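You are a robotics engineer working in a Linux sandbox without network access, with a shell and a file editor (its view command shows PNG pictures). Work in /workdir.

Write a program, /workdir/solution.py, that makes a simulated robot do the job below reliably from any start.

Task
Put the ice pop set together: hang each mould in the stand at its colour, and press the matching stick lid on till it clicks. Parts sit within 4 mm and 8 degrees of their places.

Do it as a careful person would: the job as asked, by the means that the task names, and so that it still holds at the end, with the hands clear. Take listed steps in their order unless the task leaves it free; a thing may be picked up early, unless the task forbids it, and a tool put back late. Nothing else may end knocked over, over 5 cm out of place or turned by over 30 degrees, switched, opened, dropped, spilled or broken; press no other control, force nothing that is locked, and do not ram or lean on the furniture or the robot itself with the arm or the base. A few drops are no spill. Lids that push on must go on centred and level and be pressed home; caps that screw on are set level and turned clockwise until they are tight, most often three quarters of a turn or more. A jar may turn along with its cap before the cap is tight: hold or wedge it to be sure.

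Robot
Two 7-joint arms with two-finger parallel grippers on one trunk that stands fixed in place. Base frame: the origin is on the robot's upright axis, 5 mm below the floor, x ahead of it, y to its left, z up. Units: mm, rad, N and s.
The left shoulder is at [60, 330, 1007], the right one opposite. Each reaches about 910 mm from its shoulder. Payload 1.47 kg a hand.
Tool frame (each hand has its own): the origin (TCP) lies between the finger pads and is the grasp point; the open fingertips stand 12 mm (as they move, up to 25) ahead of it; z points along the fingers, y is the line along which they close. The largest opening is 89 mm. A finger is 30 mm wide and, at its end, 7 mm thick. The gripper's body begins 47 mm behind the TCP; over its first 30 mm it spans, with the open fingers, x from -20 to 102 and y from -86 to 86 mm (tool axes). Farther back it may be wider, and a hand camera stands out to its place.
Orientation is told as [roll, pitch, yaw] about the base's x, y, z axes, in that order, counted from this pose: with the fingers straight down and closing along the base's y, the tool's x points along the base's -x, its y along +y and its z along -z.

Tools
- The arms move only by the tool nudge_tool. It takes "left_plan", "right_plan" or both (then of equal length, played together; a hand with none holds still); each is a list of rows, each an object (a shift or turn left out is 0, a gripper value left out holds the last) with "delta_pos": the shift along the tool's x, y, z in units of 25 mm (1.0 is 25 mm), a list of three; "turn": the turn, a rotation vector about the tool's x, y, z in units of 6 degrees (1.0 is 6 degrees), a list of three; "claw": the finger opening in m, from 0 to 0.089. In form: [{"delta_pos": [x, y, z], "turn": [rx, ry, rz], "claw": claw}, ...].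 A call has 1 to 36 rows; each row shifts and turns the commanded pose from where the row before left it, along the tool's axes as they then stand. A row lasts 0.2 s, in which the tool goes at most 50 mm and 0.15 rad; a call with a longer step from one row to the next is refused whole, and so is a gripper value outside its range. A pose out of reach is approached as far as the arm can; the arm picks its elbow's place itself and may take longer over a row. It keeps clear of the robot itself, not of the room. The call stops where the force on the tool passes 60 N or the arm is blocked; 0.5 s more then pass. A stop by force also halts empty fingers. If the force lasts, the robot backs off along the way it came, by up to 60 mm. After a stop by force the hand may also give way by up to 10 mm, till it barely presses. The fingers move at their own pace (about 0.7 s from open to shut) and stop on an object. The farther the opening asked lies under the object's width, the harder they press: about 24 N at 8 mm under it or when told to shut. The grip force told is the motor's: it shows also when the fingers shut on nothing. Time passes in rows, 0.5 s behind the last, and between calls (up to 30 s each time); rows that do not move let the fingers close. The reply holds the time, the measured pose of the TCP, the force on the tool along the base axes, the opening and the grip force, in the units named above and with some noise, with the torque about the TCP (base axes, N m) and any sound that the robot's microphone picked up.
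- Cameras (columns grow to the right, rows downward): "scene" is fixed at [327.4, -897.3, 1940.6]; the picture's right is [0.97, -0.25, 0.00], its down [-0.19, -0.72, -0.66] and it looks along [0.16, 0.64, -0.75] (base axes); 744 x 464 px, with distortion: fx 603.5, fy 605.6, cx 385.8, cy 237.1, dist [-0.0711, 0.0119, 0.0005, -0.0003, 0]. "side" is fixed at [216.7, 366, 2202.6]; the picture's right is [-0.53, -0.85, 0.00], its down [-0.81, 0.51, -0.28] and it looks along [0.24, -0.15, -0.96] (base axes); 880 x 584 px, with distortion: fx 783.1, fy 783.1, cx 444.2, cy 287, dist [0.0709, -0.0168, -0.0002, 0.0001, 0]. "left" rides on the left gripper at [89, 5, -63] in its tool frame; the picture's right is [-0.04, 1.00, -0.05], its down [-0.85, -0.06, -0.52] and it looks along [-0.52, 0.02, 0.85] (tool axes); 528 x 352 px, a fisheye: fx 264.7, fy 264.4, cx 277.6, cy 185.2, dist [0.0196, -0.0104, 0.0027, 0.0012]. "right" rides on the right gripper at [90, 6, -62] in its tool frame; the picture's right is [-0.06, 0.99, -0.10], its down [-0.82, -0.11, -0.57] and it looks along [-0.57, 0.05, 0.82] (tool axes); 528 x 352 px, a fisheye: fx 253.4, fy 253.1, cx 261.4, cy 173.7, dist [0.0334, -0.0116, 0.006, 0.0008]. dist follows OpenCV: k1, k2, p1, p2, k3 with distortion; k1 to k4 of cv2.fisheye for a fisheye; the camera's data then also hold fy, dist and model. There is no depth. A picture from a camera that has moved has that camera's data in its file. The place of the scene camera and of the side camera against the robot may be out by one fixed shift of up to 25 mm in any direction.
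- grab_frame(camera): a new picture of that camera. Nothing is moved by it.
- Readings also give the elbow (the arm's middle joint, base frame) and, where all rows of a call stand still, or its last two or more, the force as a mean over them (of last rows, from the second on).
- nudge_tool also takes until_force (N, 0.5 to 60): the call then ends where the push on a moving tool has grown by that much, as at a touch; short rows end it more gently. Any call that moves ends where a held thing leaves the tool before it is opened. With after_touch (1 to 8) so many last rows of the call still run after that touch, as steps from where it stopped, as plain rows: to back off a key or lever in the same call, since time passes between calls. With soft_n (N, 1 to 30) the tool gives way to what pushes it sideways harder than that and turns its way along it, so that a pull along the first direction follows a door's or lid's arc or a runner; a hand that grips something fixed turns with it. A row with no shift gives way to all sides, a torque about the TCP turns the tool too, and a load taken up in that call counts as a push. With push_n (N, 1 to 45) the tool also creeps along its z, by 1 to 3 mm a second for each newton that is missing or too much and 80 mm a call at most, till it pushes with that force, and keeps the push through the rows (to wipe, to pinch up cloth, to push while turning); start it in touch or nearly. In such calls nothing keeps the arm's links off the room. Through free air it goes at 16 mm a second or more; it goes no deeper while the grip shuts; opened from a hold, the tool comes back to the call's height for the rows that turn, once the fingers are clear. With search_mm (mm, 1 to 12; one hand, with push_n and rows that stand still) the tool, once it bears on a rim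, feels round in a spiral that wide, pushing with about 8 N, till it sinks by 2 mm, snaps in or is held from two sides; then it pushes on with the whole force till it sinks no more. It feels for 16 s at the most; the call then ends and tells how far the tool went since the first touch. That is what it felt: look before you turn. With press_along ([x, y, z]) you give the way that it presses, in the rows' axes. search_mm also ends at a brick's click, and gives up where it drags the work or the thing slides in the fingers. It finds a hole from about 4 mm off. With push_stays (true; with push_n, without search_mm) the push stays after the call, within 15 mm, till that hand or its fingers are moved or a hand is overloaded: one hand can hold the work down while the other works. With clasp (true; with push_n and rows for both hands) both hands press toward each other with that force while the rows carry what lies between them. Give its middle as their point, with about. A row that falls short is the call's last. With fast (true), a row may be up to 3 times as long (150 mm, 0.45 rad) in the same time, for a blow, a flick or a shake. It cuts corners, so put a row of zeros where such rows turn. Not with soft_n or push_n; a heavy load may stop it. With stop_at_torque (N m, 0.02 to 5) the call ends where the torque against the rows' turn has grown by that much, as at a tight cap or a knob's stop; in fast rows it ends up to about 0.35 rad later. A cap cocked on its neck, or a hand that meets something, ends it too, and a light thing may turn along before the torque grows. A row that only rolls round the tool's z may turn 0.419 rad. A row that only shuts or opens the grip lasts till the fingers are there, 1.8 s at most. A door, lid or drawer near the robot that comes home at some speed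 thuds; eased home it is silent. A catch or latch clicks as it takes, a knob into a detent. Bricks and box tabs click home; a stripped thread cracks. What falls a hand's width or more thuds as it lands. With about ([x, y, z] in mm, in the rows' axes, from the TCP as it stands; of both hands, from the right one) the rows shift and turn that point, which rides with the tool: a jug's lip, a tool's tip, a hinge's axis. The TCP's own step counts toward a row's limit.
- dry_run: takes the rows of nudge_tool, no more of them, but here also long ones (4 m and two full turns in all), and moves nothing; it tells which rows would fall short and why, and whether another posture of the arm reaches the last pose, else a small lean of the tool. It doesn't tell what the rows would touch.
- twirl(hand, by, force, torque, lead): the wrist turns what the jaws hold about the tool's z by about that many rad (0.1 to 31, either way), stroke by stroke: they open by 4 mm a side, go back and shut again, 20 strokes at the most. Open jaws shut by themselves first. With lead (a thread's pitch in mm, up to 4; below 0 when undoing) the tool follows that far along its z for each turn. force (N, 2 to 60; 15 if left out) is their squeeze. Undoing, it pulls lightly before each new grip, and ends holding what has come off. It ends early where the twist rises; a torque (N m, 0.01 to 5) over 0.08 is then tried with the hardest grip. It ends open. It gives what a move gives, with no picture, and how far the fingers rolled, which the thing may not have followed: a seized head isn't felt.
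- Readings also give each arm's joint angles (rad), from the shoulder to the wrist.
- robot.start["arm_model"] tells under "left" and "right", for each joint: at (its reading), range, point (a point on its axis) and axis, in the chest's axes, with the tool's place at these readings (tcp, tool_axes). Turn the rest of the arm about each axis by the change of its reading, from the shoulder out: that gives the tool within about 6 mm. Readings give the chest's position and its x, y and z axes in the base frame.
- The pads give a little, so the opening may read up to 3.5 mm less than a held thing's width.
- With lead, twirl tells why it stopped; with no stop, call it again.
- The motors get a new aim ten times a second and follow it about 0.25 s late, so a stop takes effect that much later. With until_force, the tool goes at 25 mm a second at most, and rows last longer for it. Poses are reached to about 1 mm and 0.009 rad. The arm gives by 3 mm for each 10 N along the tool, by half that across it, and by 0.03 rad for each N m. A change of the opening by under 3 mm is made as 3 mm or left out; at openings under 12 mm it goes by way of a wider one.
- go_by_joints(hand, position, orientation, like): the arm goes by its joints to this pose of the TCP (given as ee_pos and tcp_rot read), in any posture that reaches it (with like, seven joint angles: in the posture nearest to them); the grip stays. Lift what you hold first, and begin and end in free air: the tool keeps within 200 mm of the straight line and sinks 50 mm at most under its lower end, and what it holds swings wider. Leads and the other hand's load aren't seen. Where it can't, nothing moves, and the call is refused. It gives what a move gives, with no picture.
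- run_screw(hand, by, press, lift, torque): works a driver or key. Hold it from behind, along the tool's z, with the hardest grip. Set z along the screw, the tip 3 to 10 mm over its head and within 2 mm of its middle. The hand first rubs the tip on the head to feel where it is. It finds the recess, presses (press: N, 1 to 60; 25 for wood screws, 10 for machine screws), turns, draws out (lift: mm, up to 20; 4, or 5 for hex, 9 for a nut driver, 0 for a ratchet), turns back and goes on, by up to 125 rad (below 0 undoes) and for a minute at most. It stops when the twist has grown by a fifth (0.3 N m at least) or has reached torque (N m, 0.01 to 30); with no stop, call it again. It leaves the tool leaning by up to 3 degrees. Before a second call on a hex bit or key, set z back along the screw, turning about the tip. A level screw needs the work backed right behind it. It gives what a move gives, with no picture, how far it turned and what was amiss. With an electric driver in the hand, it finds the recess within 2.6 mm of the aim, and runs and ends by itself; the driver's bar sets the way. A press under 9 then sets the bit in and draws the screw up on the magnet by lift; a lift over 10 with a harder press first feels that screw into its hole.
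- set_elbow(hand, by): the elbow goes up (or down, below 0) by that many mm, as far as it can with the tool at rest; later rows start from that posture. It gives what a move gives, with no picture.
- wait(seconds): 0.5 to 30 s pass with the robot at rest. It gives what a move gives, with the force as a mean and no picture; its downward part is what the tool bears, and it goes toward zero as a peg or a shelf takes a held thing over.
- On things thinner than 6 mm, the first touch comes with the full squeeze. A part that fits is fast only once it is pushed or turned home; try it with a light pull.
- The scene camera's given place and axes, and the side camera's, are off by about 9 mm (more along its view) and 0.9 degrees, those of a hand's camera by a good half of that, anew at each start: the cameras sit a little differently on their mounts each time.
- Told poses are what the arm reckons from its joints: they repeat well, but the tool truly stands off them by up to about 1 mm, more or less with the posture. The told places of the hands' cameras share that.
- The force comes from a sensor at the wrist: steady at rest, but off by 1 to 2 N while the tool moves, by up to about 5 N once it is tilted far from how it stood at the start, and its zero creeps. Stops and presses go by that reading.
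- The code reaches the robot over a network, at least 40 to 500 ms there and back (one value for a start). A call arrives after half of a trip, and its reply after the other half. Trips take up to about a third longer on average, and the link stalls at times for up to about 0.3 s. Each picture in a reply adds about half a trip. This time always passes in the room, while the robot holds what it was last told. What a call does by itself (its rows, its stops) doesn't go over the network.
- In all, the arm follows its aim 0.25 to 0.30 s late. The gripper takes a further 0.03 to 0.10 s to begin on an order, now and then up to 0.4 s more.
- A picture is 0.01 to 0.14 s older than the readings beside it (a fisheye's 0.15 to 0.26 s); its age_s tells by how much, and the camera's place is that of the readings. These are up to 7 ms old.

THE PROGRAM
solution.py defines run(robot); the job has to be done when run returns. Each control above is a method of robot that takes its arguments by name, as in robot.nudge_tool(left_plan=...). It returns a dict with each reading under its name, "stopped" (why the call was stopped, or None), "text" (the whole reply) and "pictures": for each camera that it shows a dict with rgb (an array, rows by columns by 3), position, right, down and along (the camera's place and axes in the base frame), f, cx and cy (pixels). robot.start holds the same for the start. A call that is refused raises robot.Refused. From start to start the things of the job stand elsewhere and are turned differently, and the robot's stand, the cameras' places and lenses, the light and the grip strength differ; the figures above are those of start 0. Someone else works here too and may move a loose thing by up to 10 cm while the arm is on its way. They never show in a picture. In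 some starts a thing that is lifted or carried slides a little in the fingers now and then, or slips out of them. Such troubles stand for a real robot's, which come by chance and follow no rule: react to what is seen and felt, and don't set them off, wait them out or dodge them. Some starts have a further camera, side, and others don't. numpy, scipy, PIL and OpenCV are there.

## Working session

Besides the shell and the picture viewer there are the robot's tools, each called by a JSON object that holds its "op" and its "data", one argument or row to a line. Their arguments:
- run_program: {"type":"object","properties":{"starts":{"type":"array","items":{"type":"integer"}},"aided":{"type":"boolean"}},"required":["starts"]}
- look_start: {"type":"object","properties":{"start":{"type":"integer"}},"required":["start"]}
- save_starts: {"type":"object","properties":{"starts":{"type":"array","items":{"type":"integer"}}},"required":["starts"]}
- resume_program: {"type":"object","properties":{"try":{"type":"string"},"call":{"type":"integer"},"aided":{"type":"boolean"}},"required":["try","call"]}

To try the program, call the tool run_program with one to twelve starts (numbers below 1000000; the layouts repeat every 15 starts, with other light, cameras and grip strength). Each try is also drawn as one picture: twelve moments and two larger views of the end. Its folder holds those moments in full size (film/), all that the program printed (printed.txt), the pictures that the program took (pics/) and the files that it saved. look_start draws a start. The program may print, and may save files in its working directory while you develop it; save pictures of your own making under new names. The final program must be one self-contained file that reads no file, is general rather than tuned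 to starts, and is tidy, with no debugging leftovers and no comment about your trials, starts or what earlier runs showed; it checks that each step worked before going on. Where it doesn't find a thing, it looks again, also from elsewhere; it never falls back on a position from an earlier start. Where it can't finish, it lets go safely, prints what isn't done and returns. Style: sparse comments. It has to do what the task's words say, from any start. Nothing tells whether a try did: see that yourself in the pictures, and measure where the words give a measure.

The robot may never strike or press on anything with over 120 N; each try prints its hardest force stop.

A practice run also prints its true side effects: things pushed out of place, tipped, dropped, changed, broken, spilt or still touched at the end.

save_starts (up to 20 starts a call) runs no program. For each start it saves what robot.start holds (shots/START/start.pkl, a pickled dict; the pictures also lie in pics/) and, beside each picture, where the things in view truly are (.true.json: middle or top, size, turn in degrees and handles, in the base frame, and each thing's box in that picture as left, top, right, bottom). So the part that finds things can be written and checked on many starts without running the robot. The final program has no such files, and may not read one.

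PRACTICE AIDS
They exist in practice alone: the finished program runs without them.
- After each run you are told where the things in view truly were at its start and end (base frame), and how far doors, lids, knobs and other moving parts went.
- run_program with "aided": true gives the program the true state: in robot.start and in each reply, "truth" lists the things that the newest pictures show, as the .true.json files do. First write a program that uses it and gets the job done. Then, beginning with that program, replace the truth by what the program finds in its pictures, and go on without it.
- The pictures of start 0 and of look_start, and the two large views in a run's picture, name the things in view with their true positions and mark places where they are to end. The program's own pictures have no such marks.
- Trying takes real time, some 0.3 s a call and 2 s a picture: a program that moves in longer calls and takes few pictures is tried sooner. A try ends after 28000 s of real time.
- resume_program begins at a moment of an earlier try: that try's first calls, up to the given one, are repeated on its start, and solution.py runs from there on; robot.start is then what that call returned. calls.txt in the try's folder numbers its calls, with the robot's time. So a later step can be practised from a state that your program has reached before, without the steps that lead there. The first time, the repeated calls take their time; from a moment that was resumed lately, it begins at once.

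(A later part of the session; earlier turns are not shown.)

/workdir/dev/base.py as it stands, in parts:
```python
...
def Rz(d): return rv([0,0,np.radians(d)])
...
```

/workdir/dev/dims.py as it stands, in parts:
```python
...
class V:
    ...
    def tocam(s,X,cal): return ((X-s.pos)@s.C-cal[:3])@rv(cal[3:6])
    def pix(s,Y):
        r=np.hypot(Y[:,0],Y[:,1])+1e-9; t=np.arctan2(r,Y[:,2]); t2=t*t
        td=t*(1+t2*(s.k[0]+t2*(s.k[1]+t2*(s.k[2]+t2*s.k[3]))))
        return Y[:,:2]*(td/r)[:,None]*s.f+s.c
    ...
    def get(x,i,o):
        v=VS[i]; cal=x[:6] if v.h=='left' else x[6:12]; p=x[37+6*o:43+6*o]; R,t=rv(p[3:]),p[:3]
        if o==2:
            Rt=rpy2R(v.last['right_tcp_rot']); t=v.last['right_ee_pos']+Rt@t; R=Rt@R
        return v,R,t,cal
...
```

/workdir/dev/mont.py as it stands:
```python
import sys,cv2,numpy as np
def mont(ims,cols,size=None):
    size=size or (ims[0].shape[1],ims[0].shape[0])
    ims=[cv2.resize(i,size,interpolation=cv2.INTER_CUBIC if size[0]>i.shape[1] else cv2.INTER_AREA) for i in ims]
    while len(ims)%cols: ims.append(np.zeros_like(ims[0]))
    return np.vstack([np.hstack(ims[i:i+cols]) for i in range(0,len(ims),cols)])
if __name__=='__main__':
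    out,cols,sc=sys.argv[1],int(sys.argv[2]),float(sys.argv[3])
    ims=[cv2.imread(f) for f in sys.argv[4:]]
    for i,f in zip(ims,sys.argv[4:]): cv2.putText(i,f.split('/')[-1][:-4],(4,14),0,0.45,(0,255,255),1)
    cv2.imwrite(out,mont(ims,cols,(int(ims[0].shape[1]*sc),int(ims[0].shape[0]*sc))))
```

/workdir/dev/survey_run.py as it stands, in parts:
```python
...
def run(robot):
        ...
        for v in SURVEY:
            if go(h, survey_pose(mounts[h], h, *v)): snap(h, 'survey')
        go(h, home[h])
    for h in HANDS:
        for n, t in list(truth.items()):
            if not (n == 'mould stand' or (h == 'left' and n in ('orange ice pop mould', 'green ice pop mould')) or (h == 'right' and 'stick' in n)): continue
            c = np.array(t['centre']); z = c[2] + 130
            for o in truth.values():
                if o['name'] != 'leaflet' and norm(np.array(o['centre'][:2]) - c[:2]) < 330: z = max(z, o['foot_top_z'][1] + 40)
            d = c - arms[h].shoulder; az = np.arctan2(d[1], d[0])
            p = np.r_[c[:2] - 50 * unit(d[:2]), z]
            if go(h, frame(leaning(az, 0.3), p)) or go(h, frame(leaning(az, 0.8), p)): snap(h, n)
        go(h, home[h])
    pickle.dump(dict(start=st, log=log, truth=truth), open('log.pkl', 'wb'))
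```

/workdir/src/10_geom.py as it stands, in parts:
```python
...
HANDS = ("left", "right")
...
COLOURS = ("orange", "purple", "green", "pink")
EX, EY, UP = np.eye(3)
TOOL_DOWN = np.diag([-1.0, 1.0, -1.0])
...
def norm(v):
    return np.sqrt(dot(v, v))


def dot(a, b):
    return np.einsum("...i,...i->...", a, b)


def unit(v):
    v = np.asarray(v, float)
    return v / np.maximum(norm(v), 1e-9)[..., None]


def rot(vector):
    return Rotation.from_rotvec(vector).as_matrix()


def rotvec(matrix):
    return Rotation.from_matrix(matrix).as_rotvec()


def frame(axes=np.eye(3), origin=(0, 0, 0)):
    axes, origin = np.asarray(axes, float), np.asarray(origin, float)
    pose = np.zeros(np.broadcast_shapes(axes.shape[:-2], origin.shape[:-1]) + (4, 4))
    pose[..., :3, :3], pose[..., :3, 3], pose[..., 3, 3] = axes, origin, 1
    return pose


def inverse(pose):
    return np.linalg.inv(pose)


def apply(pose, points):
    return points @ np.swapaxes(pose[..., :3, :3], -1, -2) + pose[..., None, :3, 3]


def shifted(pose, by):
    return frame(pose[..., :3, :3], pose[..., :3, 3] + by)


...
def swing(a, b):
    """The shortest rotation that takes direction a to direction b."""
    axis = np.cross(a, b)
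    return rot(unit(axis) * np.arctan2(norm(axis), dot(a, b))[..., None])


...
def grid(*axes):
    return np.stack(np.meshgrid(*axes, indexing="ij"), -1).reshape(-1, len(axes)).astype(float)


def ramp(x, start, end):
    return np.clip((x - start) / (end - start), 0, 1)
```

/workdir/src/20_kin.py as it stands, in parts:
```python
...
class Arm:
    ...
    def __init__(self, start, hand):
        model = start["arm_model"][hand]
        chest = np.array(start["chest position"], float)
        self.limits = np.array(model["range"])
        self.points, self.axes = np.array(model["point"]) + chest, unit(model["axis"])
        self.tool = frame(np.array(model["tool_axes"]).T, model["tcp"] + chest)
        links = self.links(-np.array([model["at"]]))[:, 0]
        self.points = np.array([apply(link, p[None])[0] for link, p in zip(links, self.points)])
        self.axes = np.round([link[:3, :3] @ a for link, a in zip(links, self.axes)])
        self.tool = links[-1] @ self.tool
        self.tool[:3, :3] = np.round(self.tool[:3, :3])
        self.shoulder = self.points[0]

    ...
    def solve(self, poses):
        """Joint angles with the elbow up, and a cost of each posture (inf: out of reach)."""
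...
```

View /workdir/view/a.png

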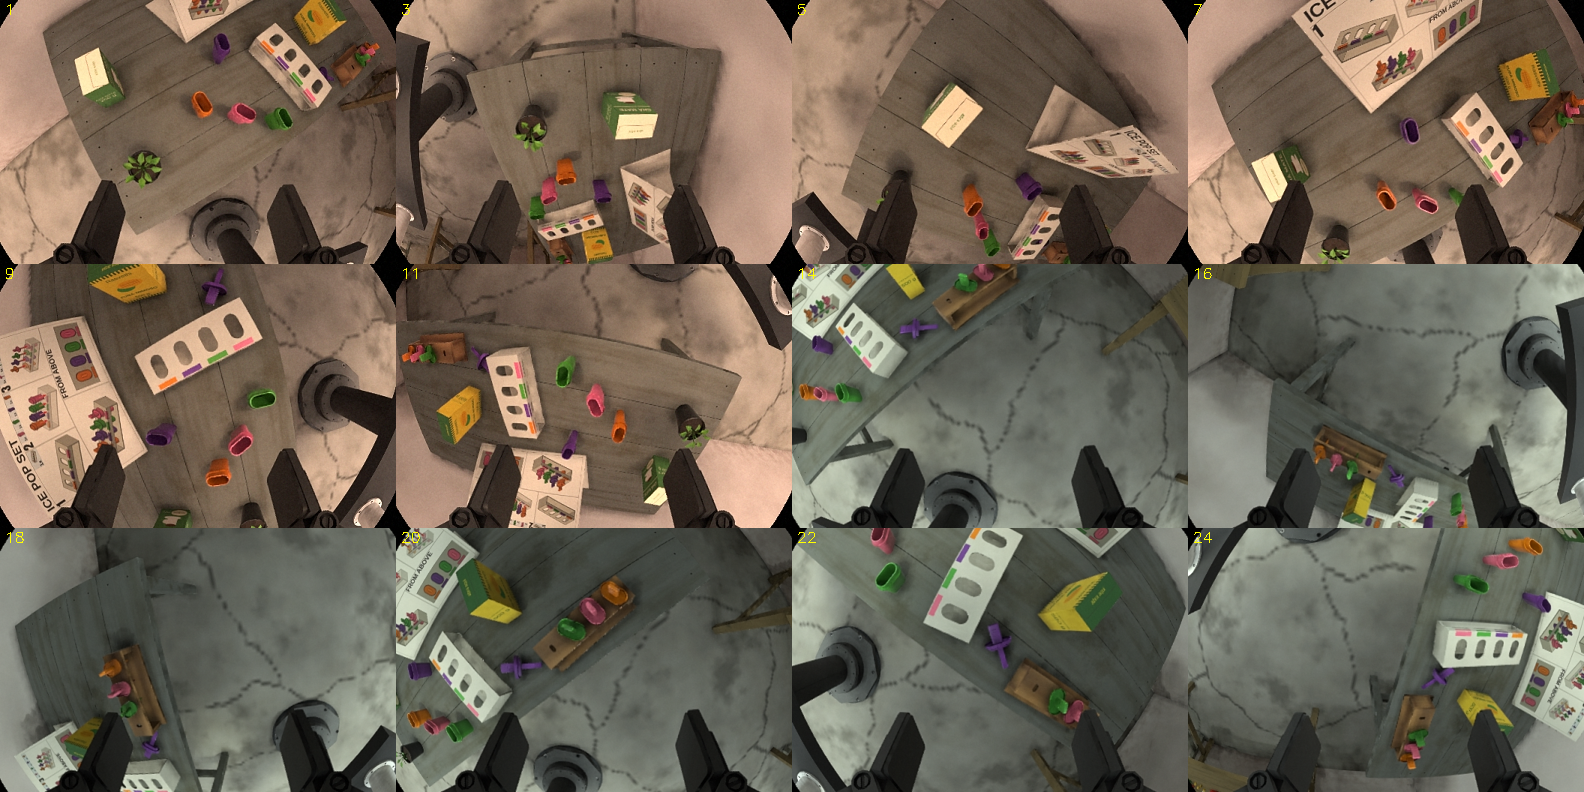

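```bash
cd /workdir && cat > dev/t.py <<'EOF'
import sys,glob; sys.path.insert(0,'/workdir/dev')
from dims import *
import collections
S=collections.defaultdict(list)
for f in sorted(glob.glob('runs/005*/log.pkl')):
    D=pickle.load(open(f,'rb')); T=D['truth']; k=T['mould stand']['size'][0]/247
    pts=collections.defaultdict(list)
    for n,t in T.items():
        R=Rz(t['yaw']); c=np.array(t['centre'])
        if 'pop mould' in n: pts[n.split()[0]].append(c+np.array([[0,y,z] for y in (-10,0,10) for z in (-20,0,15,30)])@R.T)
        if 'stick' in n: pts[n.split()[0]].append(c+np.array([[0,0,3],[0,0,6]]))
        if 'rest' in n: pts['wood'].append(c+k*np.array([[x,y,33] for x in (-110,110) for y in (-20,0,20)]+[[x,y,z] for x in (-118,118) for y in (-10,10) for z in (-10,10)])@R.T)
        if 'stand' in n:
            for i,col in enumerate(('orange','purple','green','pink')): pts['L'+col].append(c+k*np.array([[56.55*(i-1.5)+x,-39.3,38.1] for x in (-10,0,10)])@R.T)
    for e in D['log']:
        if not e['cam']: continue
        v=V(e); im=cv2.GaussianBlur(v.im,(0,0),0.7); sub=im[10:240:4,60:-60:4].reshape(-1,3); sub=sub[sub.min(1)>25]
        im=im/np.median(sub/sub.mean(1,keepdims=True),0); hsv=cv2.cvtColor((im/255).astype(np.float32),cv2.COLOR_RGB2HSV)
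        hsv[...,1]=np.ptp(im,axis=2)/(im.max(2)+12)
        for n,p in pts.items():
            q=np.round(v.pix(v.tocam(np.vstack(p),np.zeros(6)))).astype(int); q=q[(q[:,0]>40)&(q[:,0]<490)&(q[:,1]>5)&(q[:,1]<220)]
            S[n].append(hsv[q[:,1],q[:,0]])
        S['all'].append(hsv[::24,::24].reshape(-1,3))
img=np.zeros((500,1440,3),np.uint8)
col=dict(all=(90,90,90),wood=(0,255,255),orange=(0,120,255),purple=(255,0,150),green=(0,200,0),pink=(150,100,255))
for n in sorted(S,key=lambda n:n!='all'):
    a=np.vstack(S[n]); b=a[a[:,1]>0.15]; b[:,0]=(b[:,0]+60)%360-60
    print(n,len(a),len(b),*[np.percentile(b[:,i],[3,10,50,90,97]) for i in range(3)])
    for h,s,_ in a: img[min(499,int(499-s*499)),int((h+60)%360*4)%1440]=col.get(n,(255,255,255))
cv2.imwrite('view/a.png',img)
EOF
python3 dev/t.py
```

```text
all 79200 7430 [-22.2  -13.48  26.21 260.46 273.09] [0.17 0.21 0.39 0.61 0.75] [0.12 0.18 0.33 0.54 0.67]
Lorange 293 258 [20.12 22.21 25.94 28.77 31.13] [0.2  0.27 0.56 0.72 0.79] [0.49 0.59 0.71 0.83 0.9 ]
Lpurple 335 263 [263.09 266.   269.38 272.31 273.31] [0.16 0.21 0.39 0.48 0.52] [0.34 0.43 0.52 0.63 0.69]
Lgreen 340 278 [105.99 107.68 114.33 121.35 126.26] [0.17 0.21 0.36 0.49 0.54] [0.33 0.44 0.56 0.67 0.73]
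Lpink 317 268 [-29.39 -27.14 -20.22 -14.17 -12.41] [0.16 0.22 0.35 0.45 0.51] [0.41 0.57 0.74 0.88 0.92]
orange 1054 1054 [ 8.67 15.24 25.36 29.83 31.05] [0.44 0.54 0.74 0.84 0.87] [0.06 0.09 0.41 0.61 0.67]
purple 975 970 [262.23 266.33 270.54 274.86 278.44] [0.26 0.36 0.48 0.57 0.6 ] [0.06 0.12 0.3  0.41 0.47]
green 1111 1103 [104.17 106.74 113.32 119.48 124.08] [0.25 0.32 0.5  0.6  0.64] [0.03 0.06 0.25 0.4  0.45]
pink 998 998 [-27.26 -24.31 -17.33 -10.98  -8.33] [0.37 0.42 0.49 0.55 0.59] [0.18 0.25 0.42 0.64 0.71]
wood 1512 1484 [-10.09  18.03  24.92  30.18  42.03] [0.2  0.26 0.37 0.45 0.56] [0.14 0.23 0.36 0.47 0.53]
```

View /workdir/view/a.png

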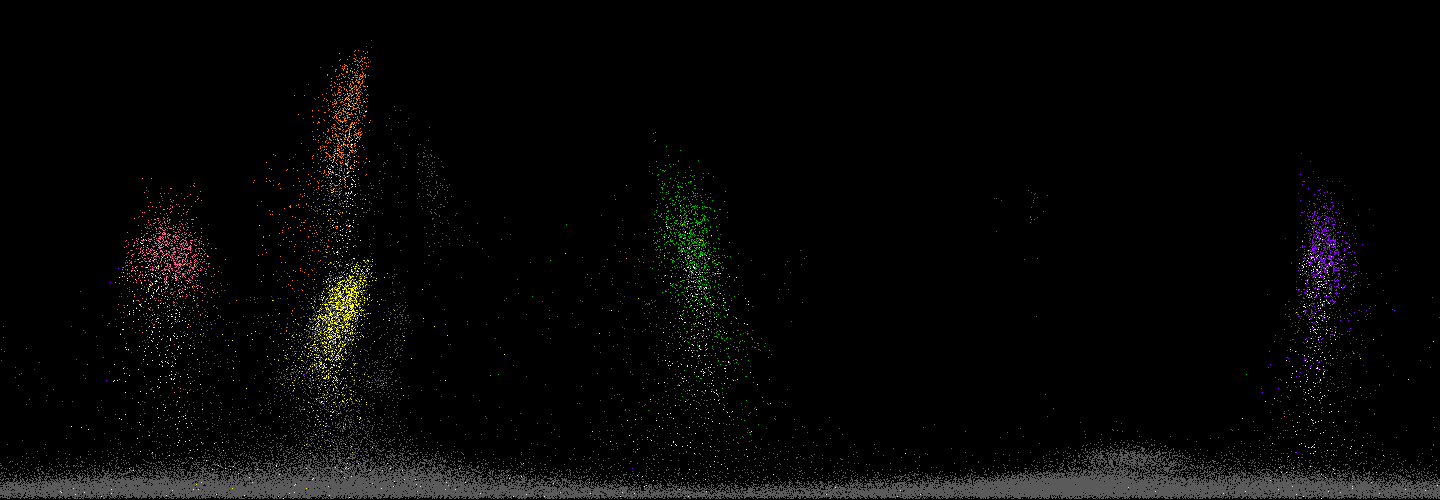

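```bash
cd /workdir && cat > src/30_shapes.py <<'EOF'
# ---------------------------------------------------------------- shapes
# Sizes are nominal; the size of the set at hand is measured as one common factor.

RIM, COLLAR, COLLAR_TOP = 86.25, 68.3, 71.3
STICK, PLUG, TRAY, HANDLE = 59.0, 7.1, 7.6, 47.2
PLATE = np.array([123.5, 46.35, 76.2])
SLOTS = 56.55 * np.array([-1.5, -0.5, 0.5, 1.5])
HOLE, LABEL, LABEL_Y = (14.1, 26.15), (20.35, 5.15), -39.3


def oval(half, z, corners=7):
    """Outline of an oval with straight sides along y, anticlockwise."""
    t = np.linspace(0, np.pi, 2 * corners - 1)
    end = np.c_[half[0] * np.cos(t), half[1] - half[0] + half[0] * np.sin(t)]
    return np.c_[np.r_[end, -end], np.full(2 * len(t), z)]


def rectangle(half, z):
    return np.array([[1, -1, 1], [1, 1, 1], [-1, 1, 1], [-1, -1, 1]]) * [half[0], half[1], z]


class Solid:
    """A box, or an oval that tapers, between two heights."""

    def __init__(self, low, high, half, top=None, at=(0, 0)):
        self.low, self.high, self.round, self.at = low, high, top is not None, np.array([*at, 0.0])
        self.half, self.top = np.array(half, float), np.array(top or half, float)
        outline = oval if self.round else rectangle
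        self.corners = np.r_[outline(self.half, low), outline(self.top, high)] + self.at

    def distance(self, points):
        z = points[..., 2]
        half = self.half + (self.top - self.half) * ramp(z, self.low, self.high)[..., None]
        radius = half[..., 0] * self.round
        q = abs(points[..., :2] - self.at[:2]) - half + radius[..., None]
        side = norm(np.maximum(q, 0)) + np.minimum(np.maximum(q[..., 0], q[..., 1]), 0) - radius
        end = np.maximum(self.low - z, z - self.high)
        return np.hypot(np.maximum(side, 0), np.maximum(end, 0)) + np.minimum(np.maximum(side, end), 0)

    def skin(self, spacing):
        low, high = np.split(self.corners, 2)
        rings = np.linspace(low, high, 2 + int((self.high - self.low) / spacing))
        return np.concatenate([along_outline(ring, spacing)[0] for ring in rings])


def along_outline(corners, spacing, measure=None):
    """Evenly spaced points and their tangents on a closed polygon, and where on its sides they lie."""
    measure = corners if measure is None else measure
    lengths = norm(np.roll(measure, -1, 0) - measure) + 1e-9
    ends = np.cumsum(lengths)
    count = max(4, int(ends[-1] / spacing))
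    at = (np.arange(count) + 0.5) * ends[-1] / count
    side = np.searchsorted(ends, at)
    t = (1 - (ends[side] - at) / lengths[side])[:, None]
    step = np.roll(corners, -1, 0)[side] - corners[side]
    return corners[side] + step * t, unit(step), measure[side] * (1 - t) + np.roll(measure, -1, 0)[side] * t


class Shape:
    def __init__(self, spacing, *solids):
        self.solids = solids
        self.skin = np.concatenate([solid.skin(spacing) for solid in solids])
        self.middle = np.array([0, 0, (self.skin[:, 2].min() + self.skin[:, 2].max()) / 2])
        self.radius = norm(self.skin - self.middle).max()

    def distance(self, points):
        return np.min([solid.distance(points) for solid in self.solids], 0)


SHAPES = {
    "mould": Shape(11, Solid(0.7, RIM, (23.1, 10.85), (26.1, 13.8)),
                   Solid(COLLAR, COLLAR_TOP, (29.75, 17.45)[::-1], (17.45, 29.75))),
    "lid": Shape(8, Solid(-STICK, -PLUG, (1.6, 6.5), (1.6, 6.5)), Solid(-PLUG, 0, (8.9, 20.8), (12.4, 25)),
                 Solid(0, TRAY, (16.2, 28.2), (18.2, 30.5)), Solid(2, HANDLE, (3.8, 11.5), (3.8, 11.5))),
    "stand": Shape(15, Solid(72, PLATE[2], PLATE[:2]), Solid(0, 4, PLATE[:2]),
                   Solid(52, 72, (PLATE[0], 2), at=(0, 2 - PLATE[1])),
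                   *(Solid(4, 72, (2, PLATE[1]), at=(s * (PLATE[0] - 2), 0)) for s in (1, -1))),
    "rest": Shape(15, Solid(0, 8, (118.2, 46.4)), Solid(57.5, 65.7, (118.2, 31)),
                  *(Solid(8, 57.5, (5, 31), at=(s * 113.2, 0)) for s in (1, -1))),
}


def tip_ahead(opening):
    """How far the fingertips stand ahead of the TCP."""
    return np.sqrt(55 ** 2 - (opening / 2 - 9) ** 2) - 30


def hand_spheres(opening):
    """Spheres (x, y, z, radius) that fill the hand, in tool axes."""
    y, tip = opening / 2, tip_ahead(opening)
    link = np.arcsin((y - 9) / 55) + 0.42
    knee = np.array([0, 35 + 50 * np.sin(link), 50 * np.cos(link) - 91, 8])
    outer = np.array([0, y + 26, tip - 61, 9])
    finger = np.r_[grid([-11.5, -4, 4, 11.5], [y + 3.5], tip - np.array([3.5, 10, 17, 25, 33]), [3.5]),
                   grid([-14, 14], [y + 1, y + 6], [tip - 1], [1]),
                   grid([-4, 4], [y + 7], tip - np.array([15, 25, 35]), [6.5]),
                   grid([-7, 7], [y + 11], [tip - 46], [9]),
                   [[0, y + 18, tip - 53, 9], outer, knee]]
    body = np.r_[grid([0], [-30, 0, 30], [-68], [22]), grid([-14, 14], [-44, -15, 15, 44], [-55], [8]),
                 grid([0], [-22, 22], [-95], [30]), grid([0], [-12, 12], [-130], [36]),
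                 grid([0], [0], [-165, -205, -245], [44]), grid([-46], [-8, 8], [-90, -110], [14]),
                 [[0, -42, -165, 14], [92, 5, -82, 23], [70, 3, -102, 9], [50, 2, -116, 9]]]
    return np.r_[finger, finger * [1, -1, 1, 1], body]


class Thing:
    """A part of the set, the stand or the rest, with its pose as last seen."""

    def __init__(self, kind, colour, pose=None):
        self.kind, self.colour, self.pose = kind, colour, pose
        self.shape = SHAPES[kind]
        self.level = kind in ("stand", "rest")
        self.match = 0.0
        self.order = COLOURS

    def at(self, pose):
        twin = Thing(self.kind, self.colour, pose)
        twin.order = self.order
        return twin

    def __str__(self):
        return self.kind if self.kind in ("stand", "rest") else f"{self.colour} {self.kind}"


EOF
python3 - <<'EOF'
s=open('/workdir/src/30_shapes.py').read()
s=s.replace("Solid(0.7, RIM, (23.1, 10.85), (26.1, 13.8))","Solid(0.7, RIM, (10.85, 23.1), (13.8, 26.1))").replace("(29.75, 17.45)[::-1]","(17.45, 29.75)")
s=s.replace("np.array(top or half, float)","np.array(top if self.round else half, float)")
open('/workdir/src/30_shapes.py','w').write(s)
EOF
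cat > src/40_vision.py <<'EOF'
# ---------------------------------------------------------------- pictures

# hue from, hue to (degrees), least saturation
HUES = {"orange": (3, 39, 0.5), "purple": (248, 298, 0.2), "green": (88, 142, 0.22),
        "pink": (-45, 1, 0.24), "wood": (8, 42, 0.2)}


class View:
    """One picture of a hand camera, split up by colour."""

    def __init__(self, picture, hand, tool, opening, offsets):
        self.hand, self.tool, self.offsets = hand, tool, offsets
        axes = Rotation.from_matrix(np.stack([picture[k] for k in ("right", "down", "along")], 1))
        self.told = frame(axes.as_matrix(), picture["position"])
        self.focal, self.centre = np.array([picture["f"], picture["fy"]]), np.array([picture["cx"], picture["cy"]])
        self.lens = np.r_[picture["dist"][3::-1], 1]
        raw = cv2.GaussianBlur(picture["rgb"].astype(np.float32), (0, 0), 0.6)
        self.open = self.unblocked(raw, opening)
        sample = raw[::3, ::3][self.open[::3, ::3]] + 1
        for spread in (1, 0.1):
            shares = sample / sample.mean(1, keepdims=True)
            cast = np.median(shares, 0)
            sample = sample[abs(shares - cast).max(1) <= max(spread, abs(shares - cast).max(1).min())]
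        self.rgb = (raw / np.median(sample / sample.mean(1, keepdims=True), 0)).astype(np.float32)
        hue = (cv2.cvtColor(self.rgb / 255, cv2.COLOR_RGB2HSV)[..., 0] + 60) % 360 - 60
        self.grey = self.rgb.mean(2)
        self.saturation = np.ptp(self.rgb, axis=2) / (self.rgb.max(2) + 12)
        self.masks = {name: (hue > a) & (hue < b) & (self.saturation > s) for name, (a, b, s) in HUES.items()}
        self.masks["orange"] |= (hue > 3) & (hue < 39) & (self.rgb[..., 0] > 2.6 * self.rgb[..., 2] + 4)
        self.masks["wood"] = ndimage.binary_opening(self.masks["wood"] & ~self.masks["orange"], np.ones((3, 3)))
        self.masks["label"] = np.any([self.masks[c] for c in COLOURS], 0)
        self.masks["white"] = (self.saturation < 0.15) & (self.grey > 1.4 * np.percentile(sample.mean(1), 35))
        self.fields = {}

    @property
    def pose(self):
        return self.told @ self.offsets[self.hand]

    @property
    def eye(self):
        return self.pose[:3, 3]

    def unblocked(self, raw, opening):
        """Where neither the hand nor the edge of the lens is in the way."""
        rows, columns = np.indices(raw.shape[:2])
        corner = np.hypot(columns - raw.shape[1] / 2, rows - raw.shape[0] / 2) > 0.45 * raw.shape[1]
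        blocked = (corner & (raw.max(2) < 6)).astype(np.uint8)
        y, tip = opening / 2, tip_ahead(opening)
        finger = [grid([-15, 15], [y, y + 7], [tip, tip - 44]), grid([-10, 10], [y + 7, y + 13], [tip - 8, tip - 50]),
                  np.r_[grid([-16, 16], [y + 3, y + 18], [tip - 39]), grid([-16, 16], [12, 30], [-76])],
                  np.r_[grid([-8, 8], [y + 18], [tip - 40]), grid([-8, 8], [35, y + 46], [tip - 66, tip - 80])]]
        for box in finger + [box * [1, -1, 1] for box in finger] + [grid([-22, 22], range(-52, 53, 13), [-46, -70])]:
            pixels = self.project(apply(self.tool, box)).astype(np.int32)
            cv2.fillConvexPoly(blocked, cv2.convexHull(pixels), 1)
        blocked = cv2.dilate(blocked, np.ones((5, 5), np.uint8)) > 0
        if np.allclose(self.offsets[self.hand], np.eye(4)):
            blocked = ndimage.maximum_filter(blocked, 25)
        blocked[[0, -1]] = blocked[:, [0, -1]] = True
        return ~blocked

    def local(self, points):
        pose = self.pose
        return (points - pose[:3, 3]) @ pose[:3, :3]

    def project(self, points):
        local = self.local(points)
        off = np.hypot(local[..., 0], local[..., 1]) + 1e-9
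        angle = np.minimum(np.arctan2(off, local[..., 2]), 1.7)
        return local[..., :2] * (angle * np.polyval(self.lens, angle * angle) / off)[..., None] * self.focal + self.centre

    def rays(self, pixels):
        flat = (pixels - self.centre) / self.focal
        angle = bent = norm(flat) + 1e-9
        for _ in range(5):
            angle = bent / np.polyval(self.lens, angle * angle)
        return np.concatenate([flat * (np.sin(angle) / bent)[..., None], np.cos(angle)[..., None]], -1)

    def index(self, pixels):
        """Pixels as an index into the picture; those outside it land on its blocked border."""
        whole = np.rint(pixels).astype(int)
        return np.clip(whole[..., 1], 0, self.open.shape[0] - 1), np.clip(whole[..., 0], 0, self.open.shape[1] - 1)

    def shows(self, points):
        return self.open[self.index(self.project(points))]

    def nearness(self, colour):
        """Distance in pixels to the nearest pixel of a colour."""
        if colour not in self.fields:
            self.fields[colour] = cv2.distanceTransform((~self.masks[colour]).astype(np.uint8), cv2.DIST_L2, 3)
        return self.fields[colour]

    def edges(self, points, tangents, colour, span):
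        """Looks across an outline for where a colour ends.

        Gives the planes through the edges found (camera axes), their distance from the
        outline in pixels (inf: none found) and whether each point is in sight."""
        pixels = self.project(points)
        along = unit(self.project(points + 0.05 * tangents) - pixels)
        out = along[:, ::-1] * [-1, 1]
        steps = np.arange(-span - 3, span + 3.1, 0.5)
        lines = (pixels[:, None] + out[:, None] * steps[:, None]).astype(np.float32)
        profile = cv2.remap(self.rgb, lines[..., 0], lines[..., 1], cv2.INTER_LINEAR)
        index, rows = self.index(lines), np.arange(len(points))[:, None]
        level = np.log(profile.mean(2) + 10) if colour == "white" else self.masks[colour][index].astype(float)
        drop = ndimage.correlate1d(level, np.r_[1, 2, 2, 2, 0, -2, -2, -2, -1] / 7, axis=1)
        at = (drop * (1 - 0.5 * abs(steps) / span))[:, 6:-6].argmax(1)[:, None] + 6
        found = drop[rows, at][:, 0] > (0.06 if colour == "white" else 0.55)
        for _ in range(2):
            window = profile[rows, at + np.arange(-4, 5)]
            inner, outer = window[:, :2].mean(1), window[:, -2:].mean(1)
            back = unit(outer + 10)
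            axis = np.ones_like(inner) if colour == "white" else inner - back * dot(inner, back)[:, None]
            signal = dot(window - outer[:, None], axis[:, None])
            peak = signal[:, :4].argmax(1)[:, None]
            full = np.maximum(signal[:, :2].mean(1, keepdims=True), 0.9 * signal[rows, peak])
            share = np.where(np.arange(9) <= peak, 1, np.clip(signal / np.maximum(full, 1e-3), 0, 1))
            offset = steps[at[:, 0]] + (share.sum(1) - 4.5) / 2
            at = np.clip(np.rint((offset - steps[0]) * 2).astype(int), 4, len(steps) - 5)[:, None]
        free = self.open[index]
        found &= free[rows, at + [-3, 3]].all(1)
        edge = pixels + out * offset[:, None]
        planes = unit(np.cross(self.rays(edge), self.rays(edge + along)))
        middle = len(steps) // 2
        return planes, np.where(found, abs(offset), np.inf), free[:, middle - 3] & free[:, middle + 3]


EOF
cat > src/45_sight.py <<'EOF'
# ---------------------------------------------------------------- finding things

class Sight:
    """Fits the shapes to pictures, and learns the cameras' offsets, the set's size and the table's height."""

    def __init__(self):
        self.offsets = {hand: frame() for hand in HANDS}
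        self.scale, self.table = 1.0, None
        self.random = np.random.default_rng(0)

    def place(self, thing, points):
        return apply(thing.pose, np.asarray(points, float) * self.scale)

    def middle(self, thing):
        return self.place(thing, thing.shape.middle[None])[0]

    def silhouette(self, thing, view):
        toward = unit(self.middle(thing) - view.eye)
        axes = swing(view.pose[:3, 2], toward) @ view.pose[:3, :3]
        hulls = []
        for solid in thing.shape.solids:
            corners = self.place(thing, solid.corners)
            local = (corners - view.eye) @ axes
            flat = local[:, :2] / np.maximum(local[:, 2:], 5) * view.focal[0]
            order = cv2.convexHull(flat.astype(np.float32), clockwise=True, returnPoints=False)[:, 0]
            hulls.append((corners[order], flat[order]))
        pieces = [along_outline(corners, 2.0, flat) for corners, flat in hulls]
        owner = np.concatenate([np.full(len(piece[0]), i) for i, piece in enumerate(pieces)])
        points, tangents, spots = (np.concatenate(column) for column in zip(*pieces))
        keep = np.ones(len(points), bool)
        for i, (_, flat) in enumerate(hulls):
            out = unit(np.roll(flat, -1, 0) - flat)[:, ::-1] * [-1, 1]
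            keep &= (owner == i) | ((spots @ out.T - dot(flat, out)).max(1) > 0.3)
        return [(points[keep], tangents[keep], thing.colour)]

    def stand_outlines(self, stand, view):
        eye = apply(inverse(stand.pose), view.eye[None])[0] / self.scale

        def facing(points, tangents):
            return dot(np.cross(tangents, UP), unit(eye - points))

        points, tangents, _ = along_outline(rectangle(PLATE, PLATE[2]), 4)
        lines = [(points, tangents, facing(points, tangents) < 0, "white")]
        for x, colour in zip(SLOTS, stand.order):
            points, tangents, _ = along_outline(oval(HOLE, PLATE[2])[::-1] + x * EX, 3)
            lines.append((points, tangents, facing(points, tangents) < 0.1, "white"))
            points, tangents, _ = along_outline(rectangle(LABEL, PLATE[2]) + [x, LABEL_Y, 0], 2)
            lines.append((points, tangents, points[:, 1] > LABEL_Y - 3, colour))
        return [(self.place(stand, p[keep]), t[keep] @ stand.pose[:3, :3].T, colour) for p, t, keep, colour in lines]

    def measure(self, thing, view, span):
        """Outline points, the edges found for them and how far off these lie, for the points in sight."""
        outlines = (self.stand_outlines if thing.kind == "stand" else self.silhouette)(thing, view)
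        found = [(p, *view.edges(p, t, colour, span)) for p, t, colour in outlines if len(p)]
        if not found:
            return np.zeros((0, 3)), np.zeros((0, 3)), np.zeros(0)
        points, planes, off, seen = (np.concatenate(column) for column in zip(*found))
        return points[seen], planes[seen], off[seen]

    def evidence(self, thing, view, span):
        """Normal equations for shift, turn, scale, camera shift and camera turn from one picture."""
        distance = norm(self.middle(thing) - view.eye)
        span = np.clip(np.rint(span * view.focal[0] / distance), 2, 22)
        points, planes, off = self.measure(thing, view, span)
        near = 1.0 + 0.35 * view.focal[0] / distance
        tally = np.array([(off < near).sum(), len(off)]) * np.sqrt(distance)
        points, planes, off = (column[np.isfinite(off)] for column in (points, planes, off))
        local, arm, pull = view.local(points), points - thing.pose[:3, 3], planes @ view.pose[:3, :3].T
        rows = np.c_[pull, np.cross(arm, pull), dot(arm, pull), -planes, np.cross(planes, local), dot(planes, local)]
        rows *= (view.focal[0] / norm(local) / (1 + (off / (0.5 * span)) ** 2))[:, None]
        normal = rows.T @ rows
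        # each picture's own pose is a little uncertain
        slack = np.eye(3) / (0.2 + 0.0015 * distance) ** 2
        return normal - normal[:, :3] @ np.linalg.solve(normal[:3, :3] + slack, normal[:3]), tally

    def adjust(self, things, views, spans=(9, 5, 3, 2), calibrate=False, slack=None):
        """Moves things till their outlines lie on the edges in the pictures.

        slack: pose axes and the shifts and turns along them that are likely."""
        anchors = [thing.pose for thing in things]
        shared = 6 * len(things)
        for span in spans:
            system = np.zeros((shared + 15, shared + 15))

            def prior(columns, error, sigma, mix=None):
                rows = np.zeros((len(error), len(system)))
                rows[:, columns], rows[:, -1] = np.eye(len(error)) if mix is None else mix, error
                rows /= np.reshape(sigma, (-1, 1))
                system[:] += rows.T @ rows

            for i, (thing, anchor) in enumerate(zip(things, anchors)):
                own, tally = 6 * i + np.arange(6), np.array([0, 300.0])
                for view in self.showing(thing, views):
                    normal, count = self.evidence(thing, view, span)
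                    columns = np.r_[own, shared, shared + 2 + 6 * HANDS.index(view.hand) + np.arange(6), -1]
                    system[np.ix_(columns, columns)] += normal
                    tally += count
                thing.match = tally[0] / tally[1]
                prior(own, np.zeros(6), [span] * 3 + [span / 40] * 3)
                if slack is not None:
                    moved = np.r_[thing.pose[:3, 3] - anchor[:3, 3], rotvec(thing.pose[:3, :3] @ anchor[:3, :3].T)]
                    mix = np.kron(np.eye(2), slack[0][:3, :3].T)
                    prior(own, mix @ moved, slack[1], mix)
                if thing.level:
                    prior(own[3:5], np.cross(UP, thing.pose[:3, 2])[:2], 0.003)
                    prior([own[2], shared + 1], [thing.pose[2, 3] - self.table], 0.7, [[1, -1]])
            prior([shared, shared + 1], [0, 0], [0.02, 5])
            for i, hand in enumerate(HANDS):
                offset = self.offsets[hand]
                prior(shared + 2 + 6 * i + np.arange(6), np.r_[offset[:3, 3], rotvec(offset[:3, :3])], [4] * 3 + [0.008] * 3)
            size = len(system) - 1 if calibrate else shared
            step = -np.linalg.solve(system[:size, :size], system[:size, -1])
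            for thing, (shift, turn) in zip(things, step[:shared].reshape(-1, 2, 3)):
                thing.pose = frame(rot(turn) @ thing.pose[:3, :3], thing.pose[:3, 3] + shift)
            if calibrate:
                self.scale, self.table = self.scale * (1 + step[shared]), self.table + step[shared + 1]
                for hand, (shift, turn) in zip(HANDS, step[shared + 2:].reshape(-1, 2, 3)):
                    self.offsets[hand] = self.offsets[hand] @ frame(rot(turn), shift)

    def showing(self, thing, views):
        skin = self.place(thing, thing.shape.skin[::7])
        return [v for v in views if norm(v.eye - skin.mean(0)) < 750 and v.shows(skin).mean() > 0.15]

    def spots(self, colour, views, low, high, most=7):
        """Places in a box where the pictures agree on a colour."""
        axes = [np.arange(a, b + 1, 8) for a, b in zip(low, high)]
        points, shape = grid(*axes).astype(np.float32), [len(a) for a in axes]
        hits, seen = np.zeros(len(points)), np.zeros(len(points))
        for view in views:
            key = (tuple(low), tuple(high))
            if view.fields.get("box", (None,))[0] != key:
                flat = np.ravel_multi_index(view.index(view.project(points)), view.open.shape)
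                view.fields["box"] = key, flat.astype(np.int32)
            index = view.fields["box"][1]
            seen += view.open.ravel()[index]
            hits += ((view.nearness(colour) < 2.5) & view.open).ravel()[index]
        votes = ndimage.gaussian_filter((ramp(hits / (seen + 0.5), 0.35, 0.8) * (hits > 1)).reshape(shape), 1.6)
        peaks = np.flatnonzero((votes == ndimage.maximum_filter(votes, 7)) & (votes > 0.02))
        return points[peaks[np.argsort(-votes.ravel()[peaks])][:most]].astype(float)

    def misfit(self, poses, marks, views):
        """How far, in mm, marked points of each pose lie from their colours."""
        total, weight = np.full(len(poses), 3.0), 0.5
        for view in views:
            size = norm(poses[:, :3, 3] - view.eye)[:, None] / view.focal[0]
            for points, colour in marks:
                index = view.index(view.project(apply(poses, points * self.scale)))
                far = view.nearness(colour)[index] * size
                total += (12 * far / (far + 8) * view.open[index]).mean(1)
                weight = weight + view.open[index].mean(1)
        return total / weight

    def climb(self, poses, marks, views, pivot, level, keep=12):
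        """Improves the likeliest poses by trial and gives them, best first."""
        poses = poses[np.argsort(self.misfit(poses, marks, views))[:keep]]
        pivot = frame(origin=pivot * self.scale)
        for size in (7, 6, 5, 4, 3, 2.5, 2, 1.5):
            trial = self.random.normal(size=(len(poses), 24, 2, 3)) * size * self.random.random((len(poses), 24, 2, 1))
            trial[:, 0] = 0
            turn = trial[:, :, 1] * (UP / 90 if level else 1 / 35)
            turn = rot(turn.reshape(-1, 3)).reshape(len(poses), -1, 3, 3)
            centred = (poses @ pivot)[:, None]
            tried = frame(turn @ centred[..., :3, :3], centred[..., :3, 3] + trial[:, :, 0]) @ inverse(pivot)
            cost = self.misfit(tried.reshape(-1, 4, 4), marks, views).reshape(len(poses), -1)
            poses = tried[np.arange(len(poses)), cost.argmin(1)]
        return poses[np.argsort(cost.min(1))], cost.min()

    def find_stand(self, views, spots):
        top = PLATE[2]
        plate = np.r_[grid([-113, -57, 0, 57, 113], [-30, 0, 38], [top]), grid(SLOTS, [38], [top])]
        labels = [grid([x - 12, x, x + 12], [LABEL_Y], [top]) for x in SLOTS]
        turns = frame(rot(np.radians(np.arange(0, 360, 10))[:, None] * UP))
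        seeds = [shifted(turns, spot) @ frame(origin=-label[1]) for spot in spots for label in labels[1:3]]
        if not seeds:
            return None
        marks = [(plate, "white"), (np.concatenate(labels), "label")]
        found = []
        for pose in self.climb(np.concatenate(seeds), marks, views, top * UP, True)[0][:3]:
            stand = Thing("stand", "white", pose)
            cost = [{c: self.misfit(pose[None], [(label, c)], views)[0] for c in COLOURS} for label in labels]
            stand.order = min(itertools.permutations(COLOURS), key=lambda o: sum(k[c] for k, c in zip(cost, o)))
            stand.level = False
            self.adjust([stand], views)
            stand.level = True
            found.append(stand)
        return max(found, key=lambda stand: stand.match)

    def find(self, thing, views, spots):
        """The best fit of a thing near any of the spots, in whatever way it stands or lies."""
        shape, found = thing.shape, []
        yaws = rot(np.radians(np.arange(0, 360, 15))[:, None] * UP)
        turns = list(yaws[:12])
        if not thing.level:
            for tilt, roll in itertools.product((25, 50, 78, 106, 135), (0, 45, 90, 135)):
                turns += list(yaws[::1 if roll == 0 else 2] @ rot(np.radians(tilt) * EY) @ rot(np.radians(roll) * UP))
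            turns += list(yaws[:12] @ TOOL_DOWN)
        turns = frame(np.array(turns)) @ frame(origin=-shape.middle * self.scale)
        marks = [(shape.skin[np.linspace(0, len(shape.skin) - 1, 60).astype(int)], thing.colour)]
        for spot in spots:
            near = [v for v in views if v.shows(spot[None])[0]]
            near = sorted(near, key=lambda v: norm(v.eye - spot) + 20 * v.nearness(thing.colour)[v.index(v.project(spot))])[:6]
            if len(near) < 2:
                continue
            poses, cost = self.climb(shifted(turns, spot), marks, near, shape.middle, thing.level)
            if cost > 3.5:
                continue
            tried = []
            for pose in poses:
                if len(tried) < 3 and not any(pose[:3, 2] @ p[:3, 2] > 0.9 and abs(pose[:3, 0] @ p[:3, 0]) > 0.85 for p in tried):
                    tried.append(pose)
            flip = frame(TOOL_DOWN, 2 * shape.middle * self.scale if thing.kind == "mould" else 0 * UP)
            for pose in tried + ([] if thing.level else [tried[0] @ flip]):
                found.append(thing.at(pose))
                self.adjust(found[-1:], near)
        best = max(found, key=lambda twin: twin.match, default=thing.at(None))
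        if best.pose is not None:
            self.adjust([best], sorted(self.showing(best, views), key=lambda v: -self.agreement(best, v))[:6], (4, 3, 2))
        return best

    def agreement(self, thing, view):
        hits, points = self.evidence(thing, view, 3)[1]
        return hits / (points + 300)


EOF
cat > dev/lib.py <<'EOF'
import sys,glob,pickle,time,os
sys.path.insert(0,'/workdir/dev')
from mont import mont
for _f in sorted(glob.glob('/workdir/src/*.py')): exec(compile(open(_f).read(),_f,'exec'))
np.set_printoptions(precision=2,suppress=True,linewidth=190)
def toolpose(r, h): return frame(Rotation.from_euler('xyz', r[h + '_tcp_rot']).as_matrix() @ TOOL_DOWN, r[h + '_ee_pos'])
def mkview(e,S): return View(e['reply']['pictures'][e['cam']],e['cam'],toolpose(e['last'],e['cam']),e['last'][e['cam']+'_gripper_width'],S.offsets)
def draw(S,v,things,sc=1.0):
    im=np.clip(v.rgb[...,::-1],0,255).astype(np.uint8); im[~v.open,0]=120
    im=cv2.resize(im,None,fx=sc,fy=sc)
    for t in things:
        if t is None or t.pose is None: continue
        for p,_,_ in (S.stand_outlines if t.kind=='stand' else S.silhouette)(t,v):
            for q in v.project(p): cv2.circle(im,tuple(np.rint((q+.5)*sc-.5).astype(int)),0,(0,255,255))
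    return im
def tname(t): return {'stand':'mould stand','rest':'wooden lid rest','mould':t.colour+' ice pop mould','lid':t.colour+' stick lid'}[t.kind]
def terr(S,t,T):
    if t.pose is None or tname(t) not in T: return None
    g=T[tname(t)]; R=t.pose[:3,:3]; tilt=np.degrees(np.arccos(np.clip(R[2,2],-1,1)))
    yaw=np.degrees(np.arctan2(R[1,0],R[0,0])) if tilt<30 else np.degrees(np.arctan2(-R[0,1],R[1,1]))
    return np.r_[S.middle(t)-g['centre'],(yaw-g['yaw']+90)%180-90,tilt-g['tilt']]
EOF
cat > dev/t_vis.py <<'EOF'
exec(open('/workdir/dev/lib.py').read())
for s in sys.argv[1:]:
    D=pickle.load(open(f'runs/005_start{s}/log.pkl','rb')); T=D['truth']; S=Sight(); t0=time.time()
    V=[mkview(e,S) for e in D['log'] if e['tag']=='survey']; t1=time.time()
    lo,hi=(400,-700,715),(1050,750,875)
    sp={c:S.spots(c,V,lo,hi) for c in COLOURS+('wood',)}; t2=time.time()
    st=S.find_stand(V,np.concatenate([sp[c] for c in COLOURS])); S.table=st.pose[2,3]
    S.adjust([st],V,(8,6,4,3,2),calibrate=True); t3=time.time()
    th=[st]+[S.find(Thing(k,c),V,sp[c][:5]) for k in ('mould','lid') for c in COLOURS]+[S.find(Thing('rest','wood'),V,sp['wood'][:4])]; t4=time.time()
    for t in th:
        if t.kind=='mould' and t.pose is not None and t.pose[2,2]>0.98: t.level=True
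    m0=[t.match for t in th]
    good=[t for t in th if t.match>0.45]
    S.adjust(good,V,(5,4,3,2,2),calibrate=True); t5=time.time()
    cal=lambda:[np.r_[o[:3,3],np.degrees(rotvec(o[:3,:3]))] for o in S.offsets.values()]
    print('==',s,np.diff([t0,t1,t2,t3,t4,t5]),'scale',round(S.scale*247,1),T['mould stand']['size'][0],'table',round(S.table,1),T['mould stand']['foot_top_z'][0],*cal())
    c0=cal()
    V2=[mkview(e,S) for e in D['log'] if e['cam'] and e['tag']!='survey']
    S.adjust(good,V+V2,(4,3,2,2),calibrate=True)
    print('   close-survey',*(a-b for a,b in zip(cal(),c0)),round(S.scale*247,1),round(S.table,1),'match',np.array(m0))
    for t,m in zip(th,m0):
        e=terr(S,t,T)
        if len(sys.argv)==2 or e is None or abs(e).max()>2.2: print('  ',t,round(m,2),round(t.match,2),e)
    cv2.imwrite('view/a.png',mont([draw(S,v,th) for v in [V[4],V[10],V[11]]+V2[:2]+V2[-4:]],3))
EOF
python3 dev/t_vis.py 105
```

```text
== 105 [0.59 0.45 0.99 5.14 0.64] scale 246.2 247.0 table 746.3 745.0 [-0.76 -4.26 -5.57  0.05  0.1  -0.14] [-0.62 -3.35  4.57 -0.26  0.52 -0.23]
   close-survey [-0.44 -0.41  0.37 -0.    0.05  0.03] [-0.8  -0.88  0.52 -0.11  0.05  0.01] 246.2 745.5 match [0.93 0.92 0.95 0.95 0.82 0.63 0.79 0.87 0.77 0.78]
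   stand 0.93 0.94 [-0.08 -0.59  1.   -0.44  0.09]
   orange mould 0.92 0.93 [-0.04  0.36  0.48 -0.29  0.14]
   purple mould 0.95 0.92 [-0.09  0.58  0.82  0.47  0.07]
   green mould 0.95 0.95 [-0.06  0.56  0.52  0.19  0.1 ]
   pink mould 0.82 0.91 [ 0.08 -0.02  0.74  0.21  0.08]
   orange lid 0.63 0.56 [ 0.1   0.78  1.87 -0.42  0.33]
   purple lid 0.79 0.75 [-0.29 -0.2   0.06 -0.24  0.23]
   green lid 0.87 0.84 [-0.22 -0.55  0.65 -0.18 -0.86]
   pink lid 0.77 0.71 [ 0.4   0.36  0.55 -0.48  0.18]
   rest 0.78 0.79 [-0.38 -0.53  0.6  -0.29  0.05]
```

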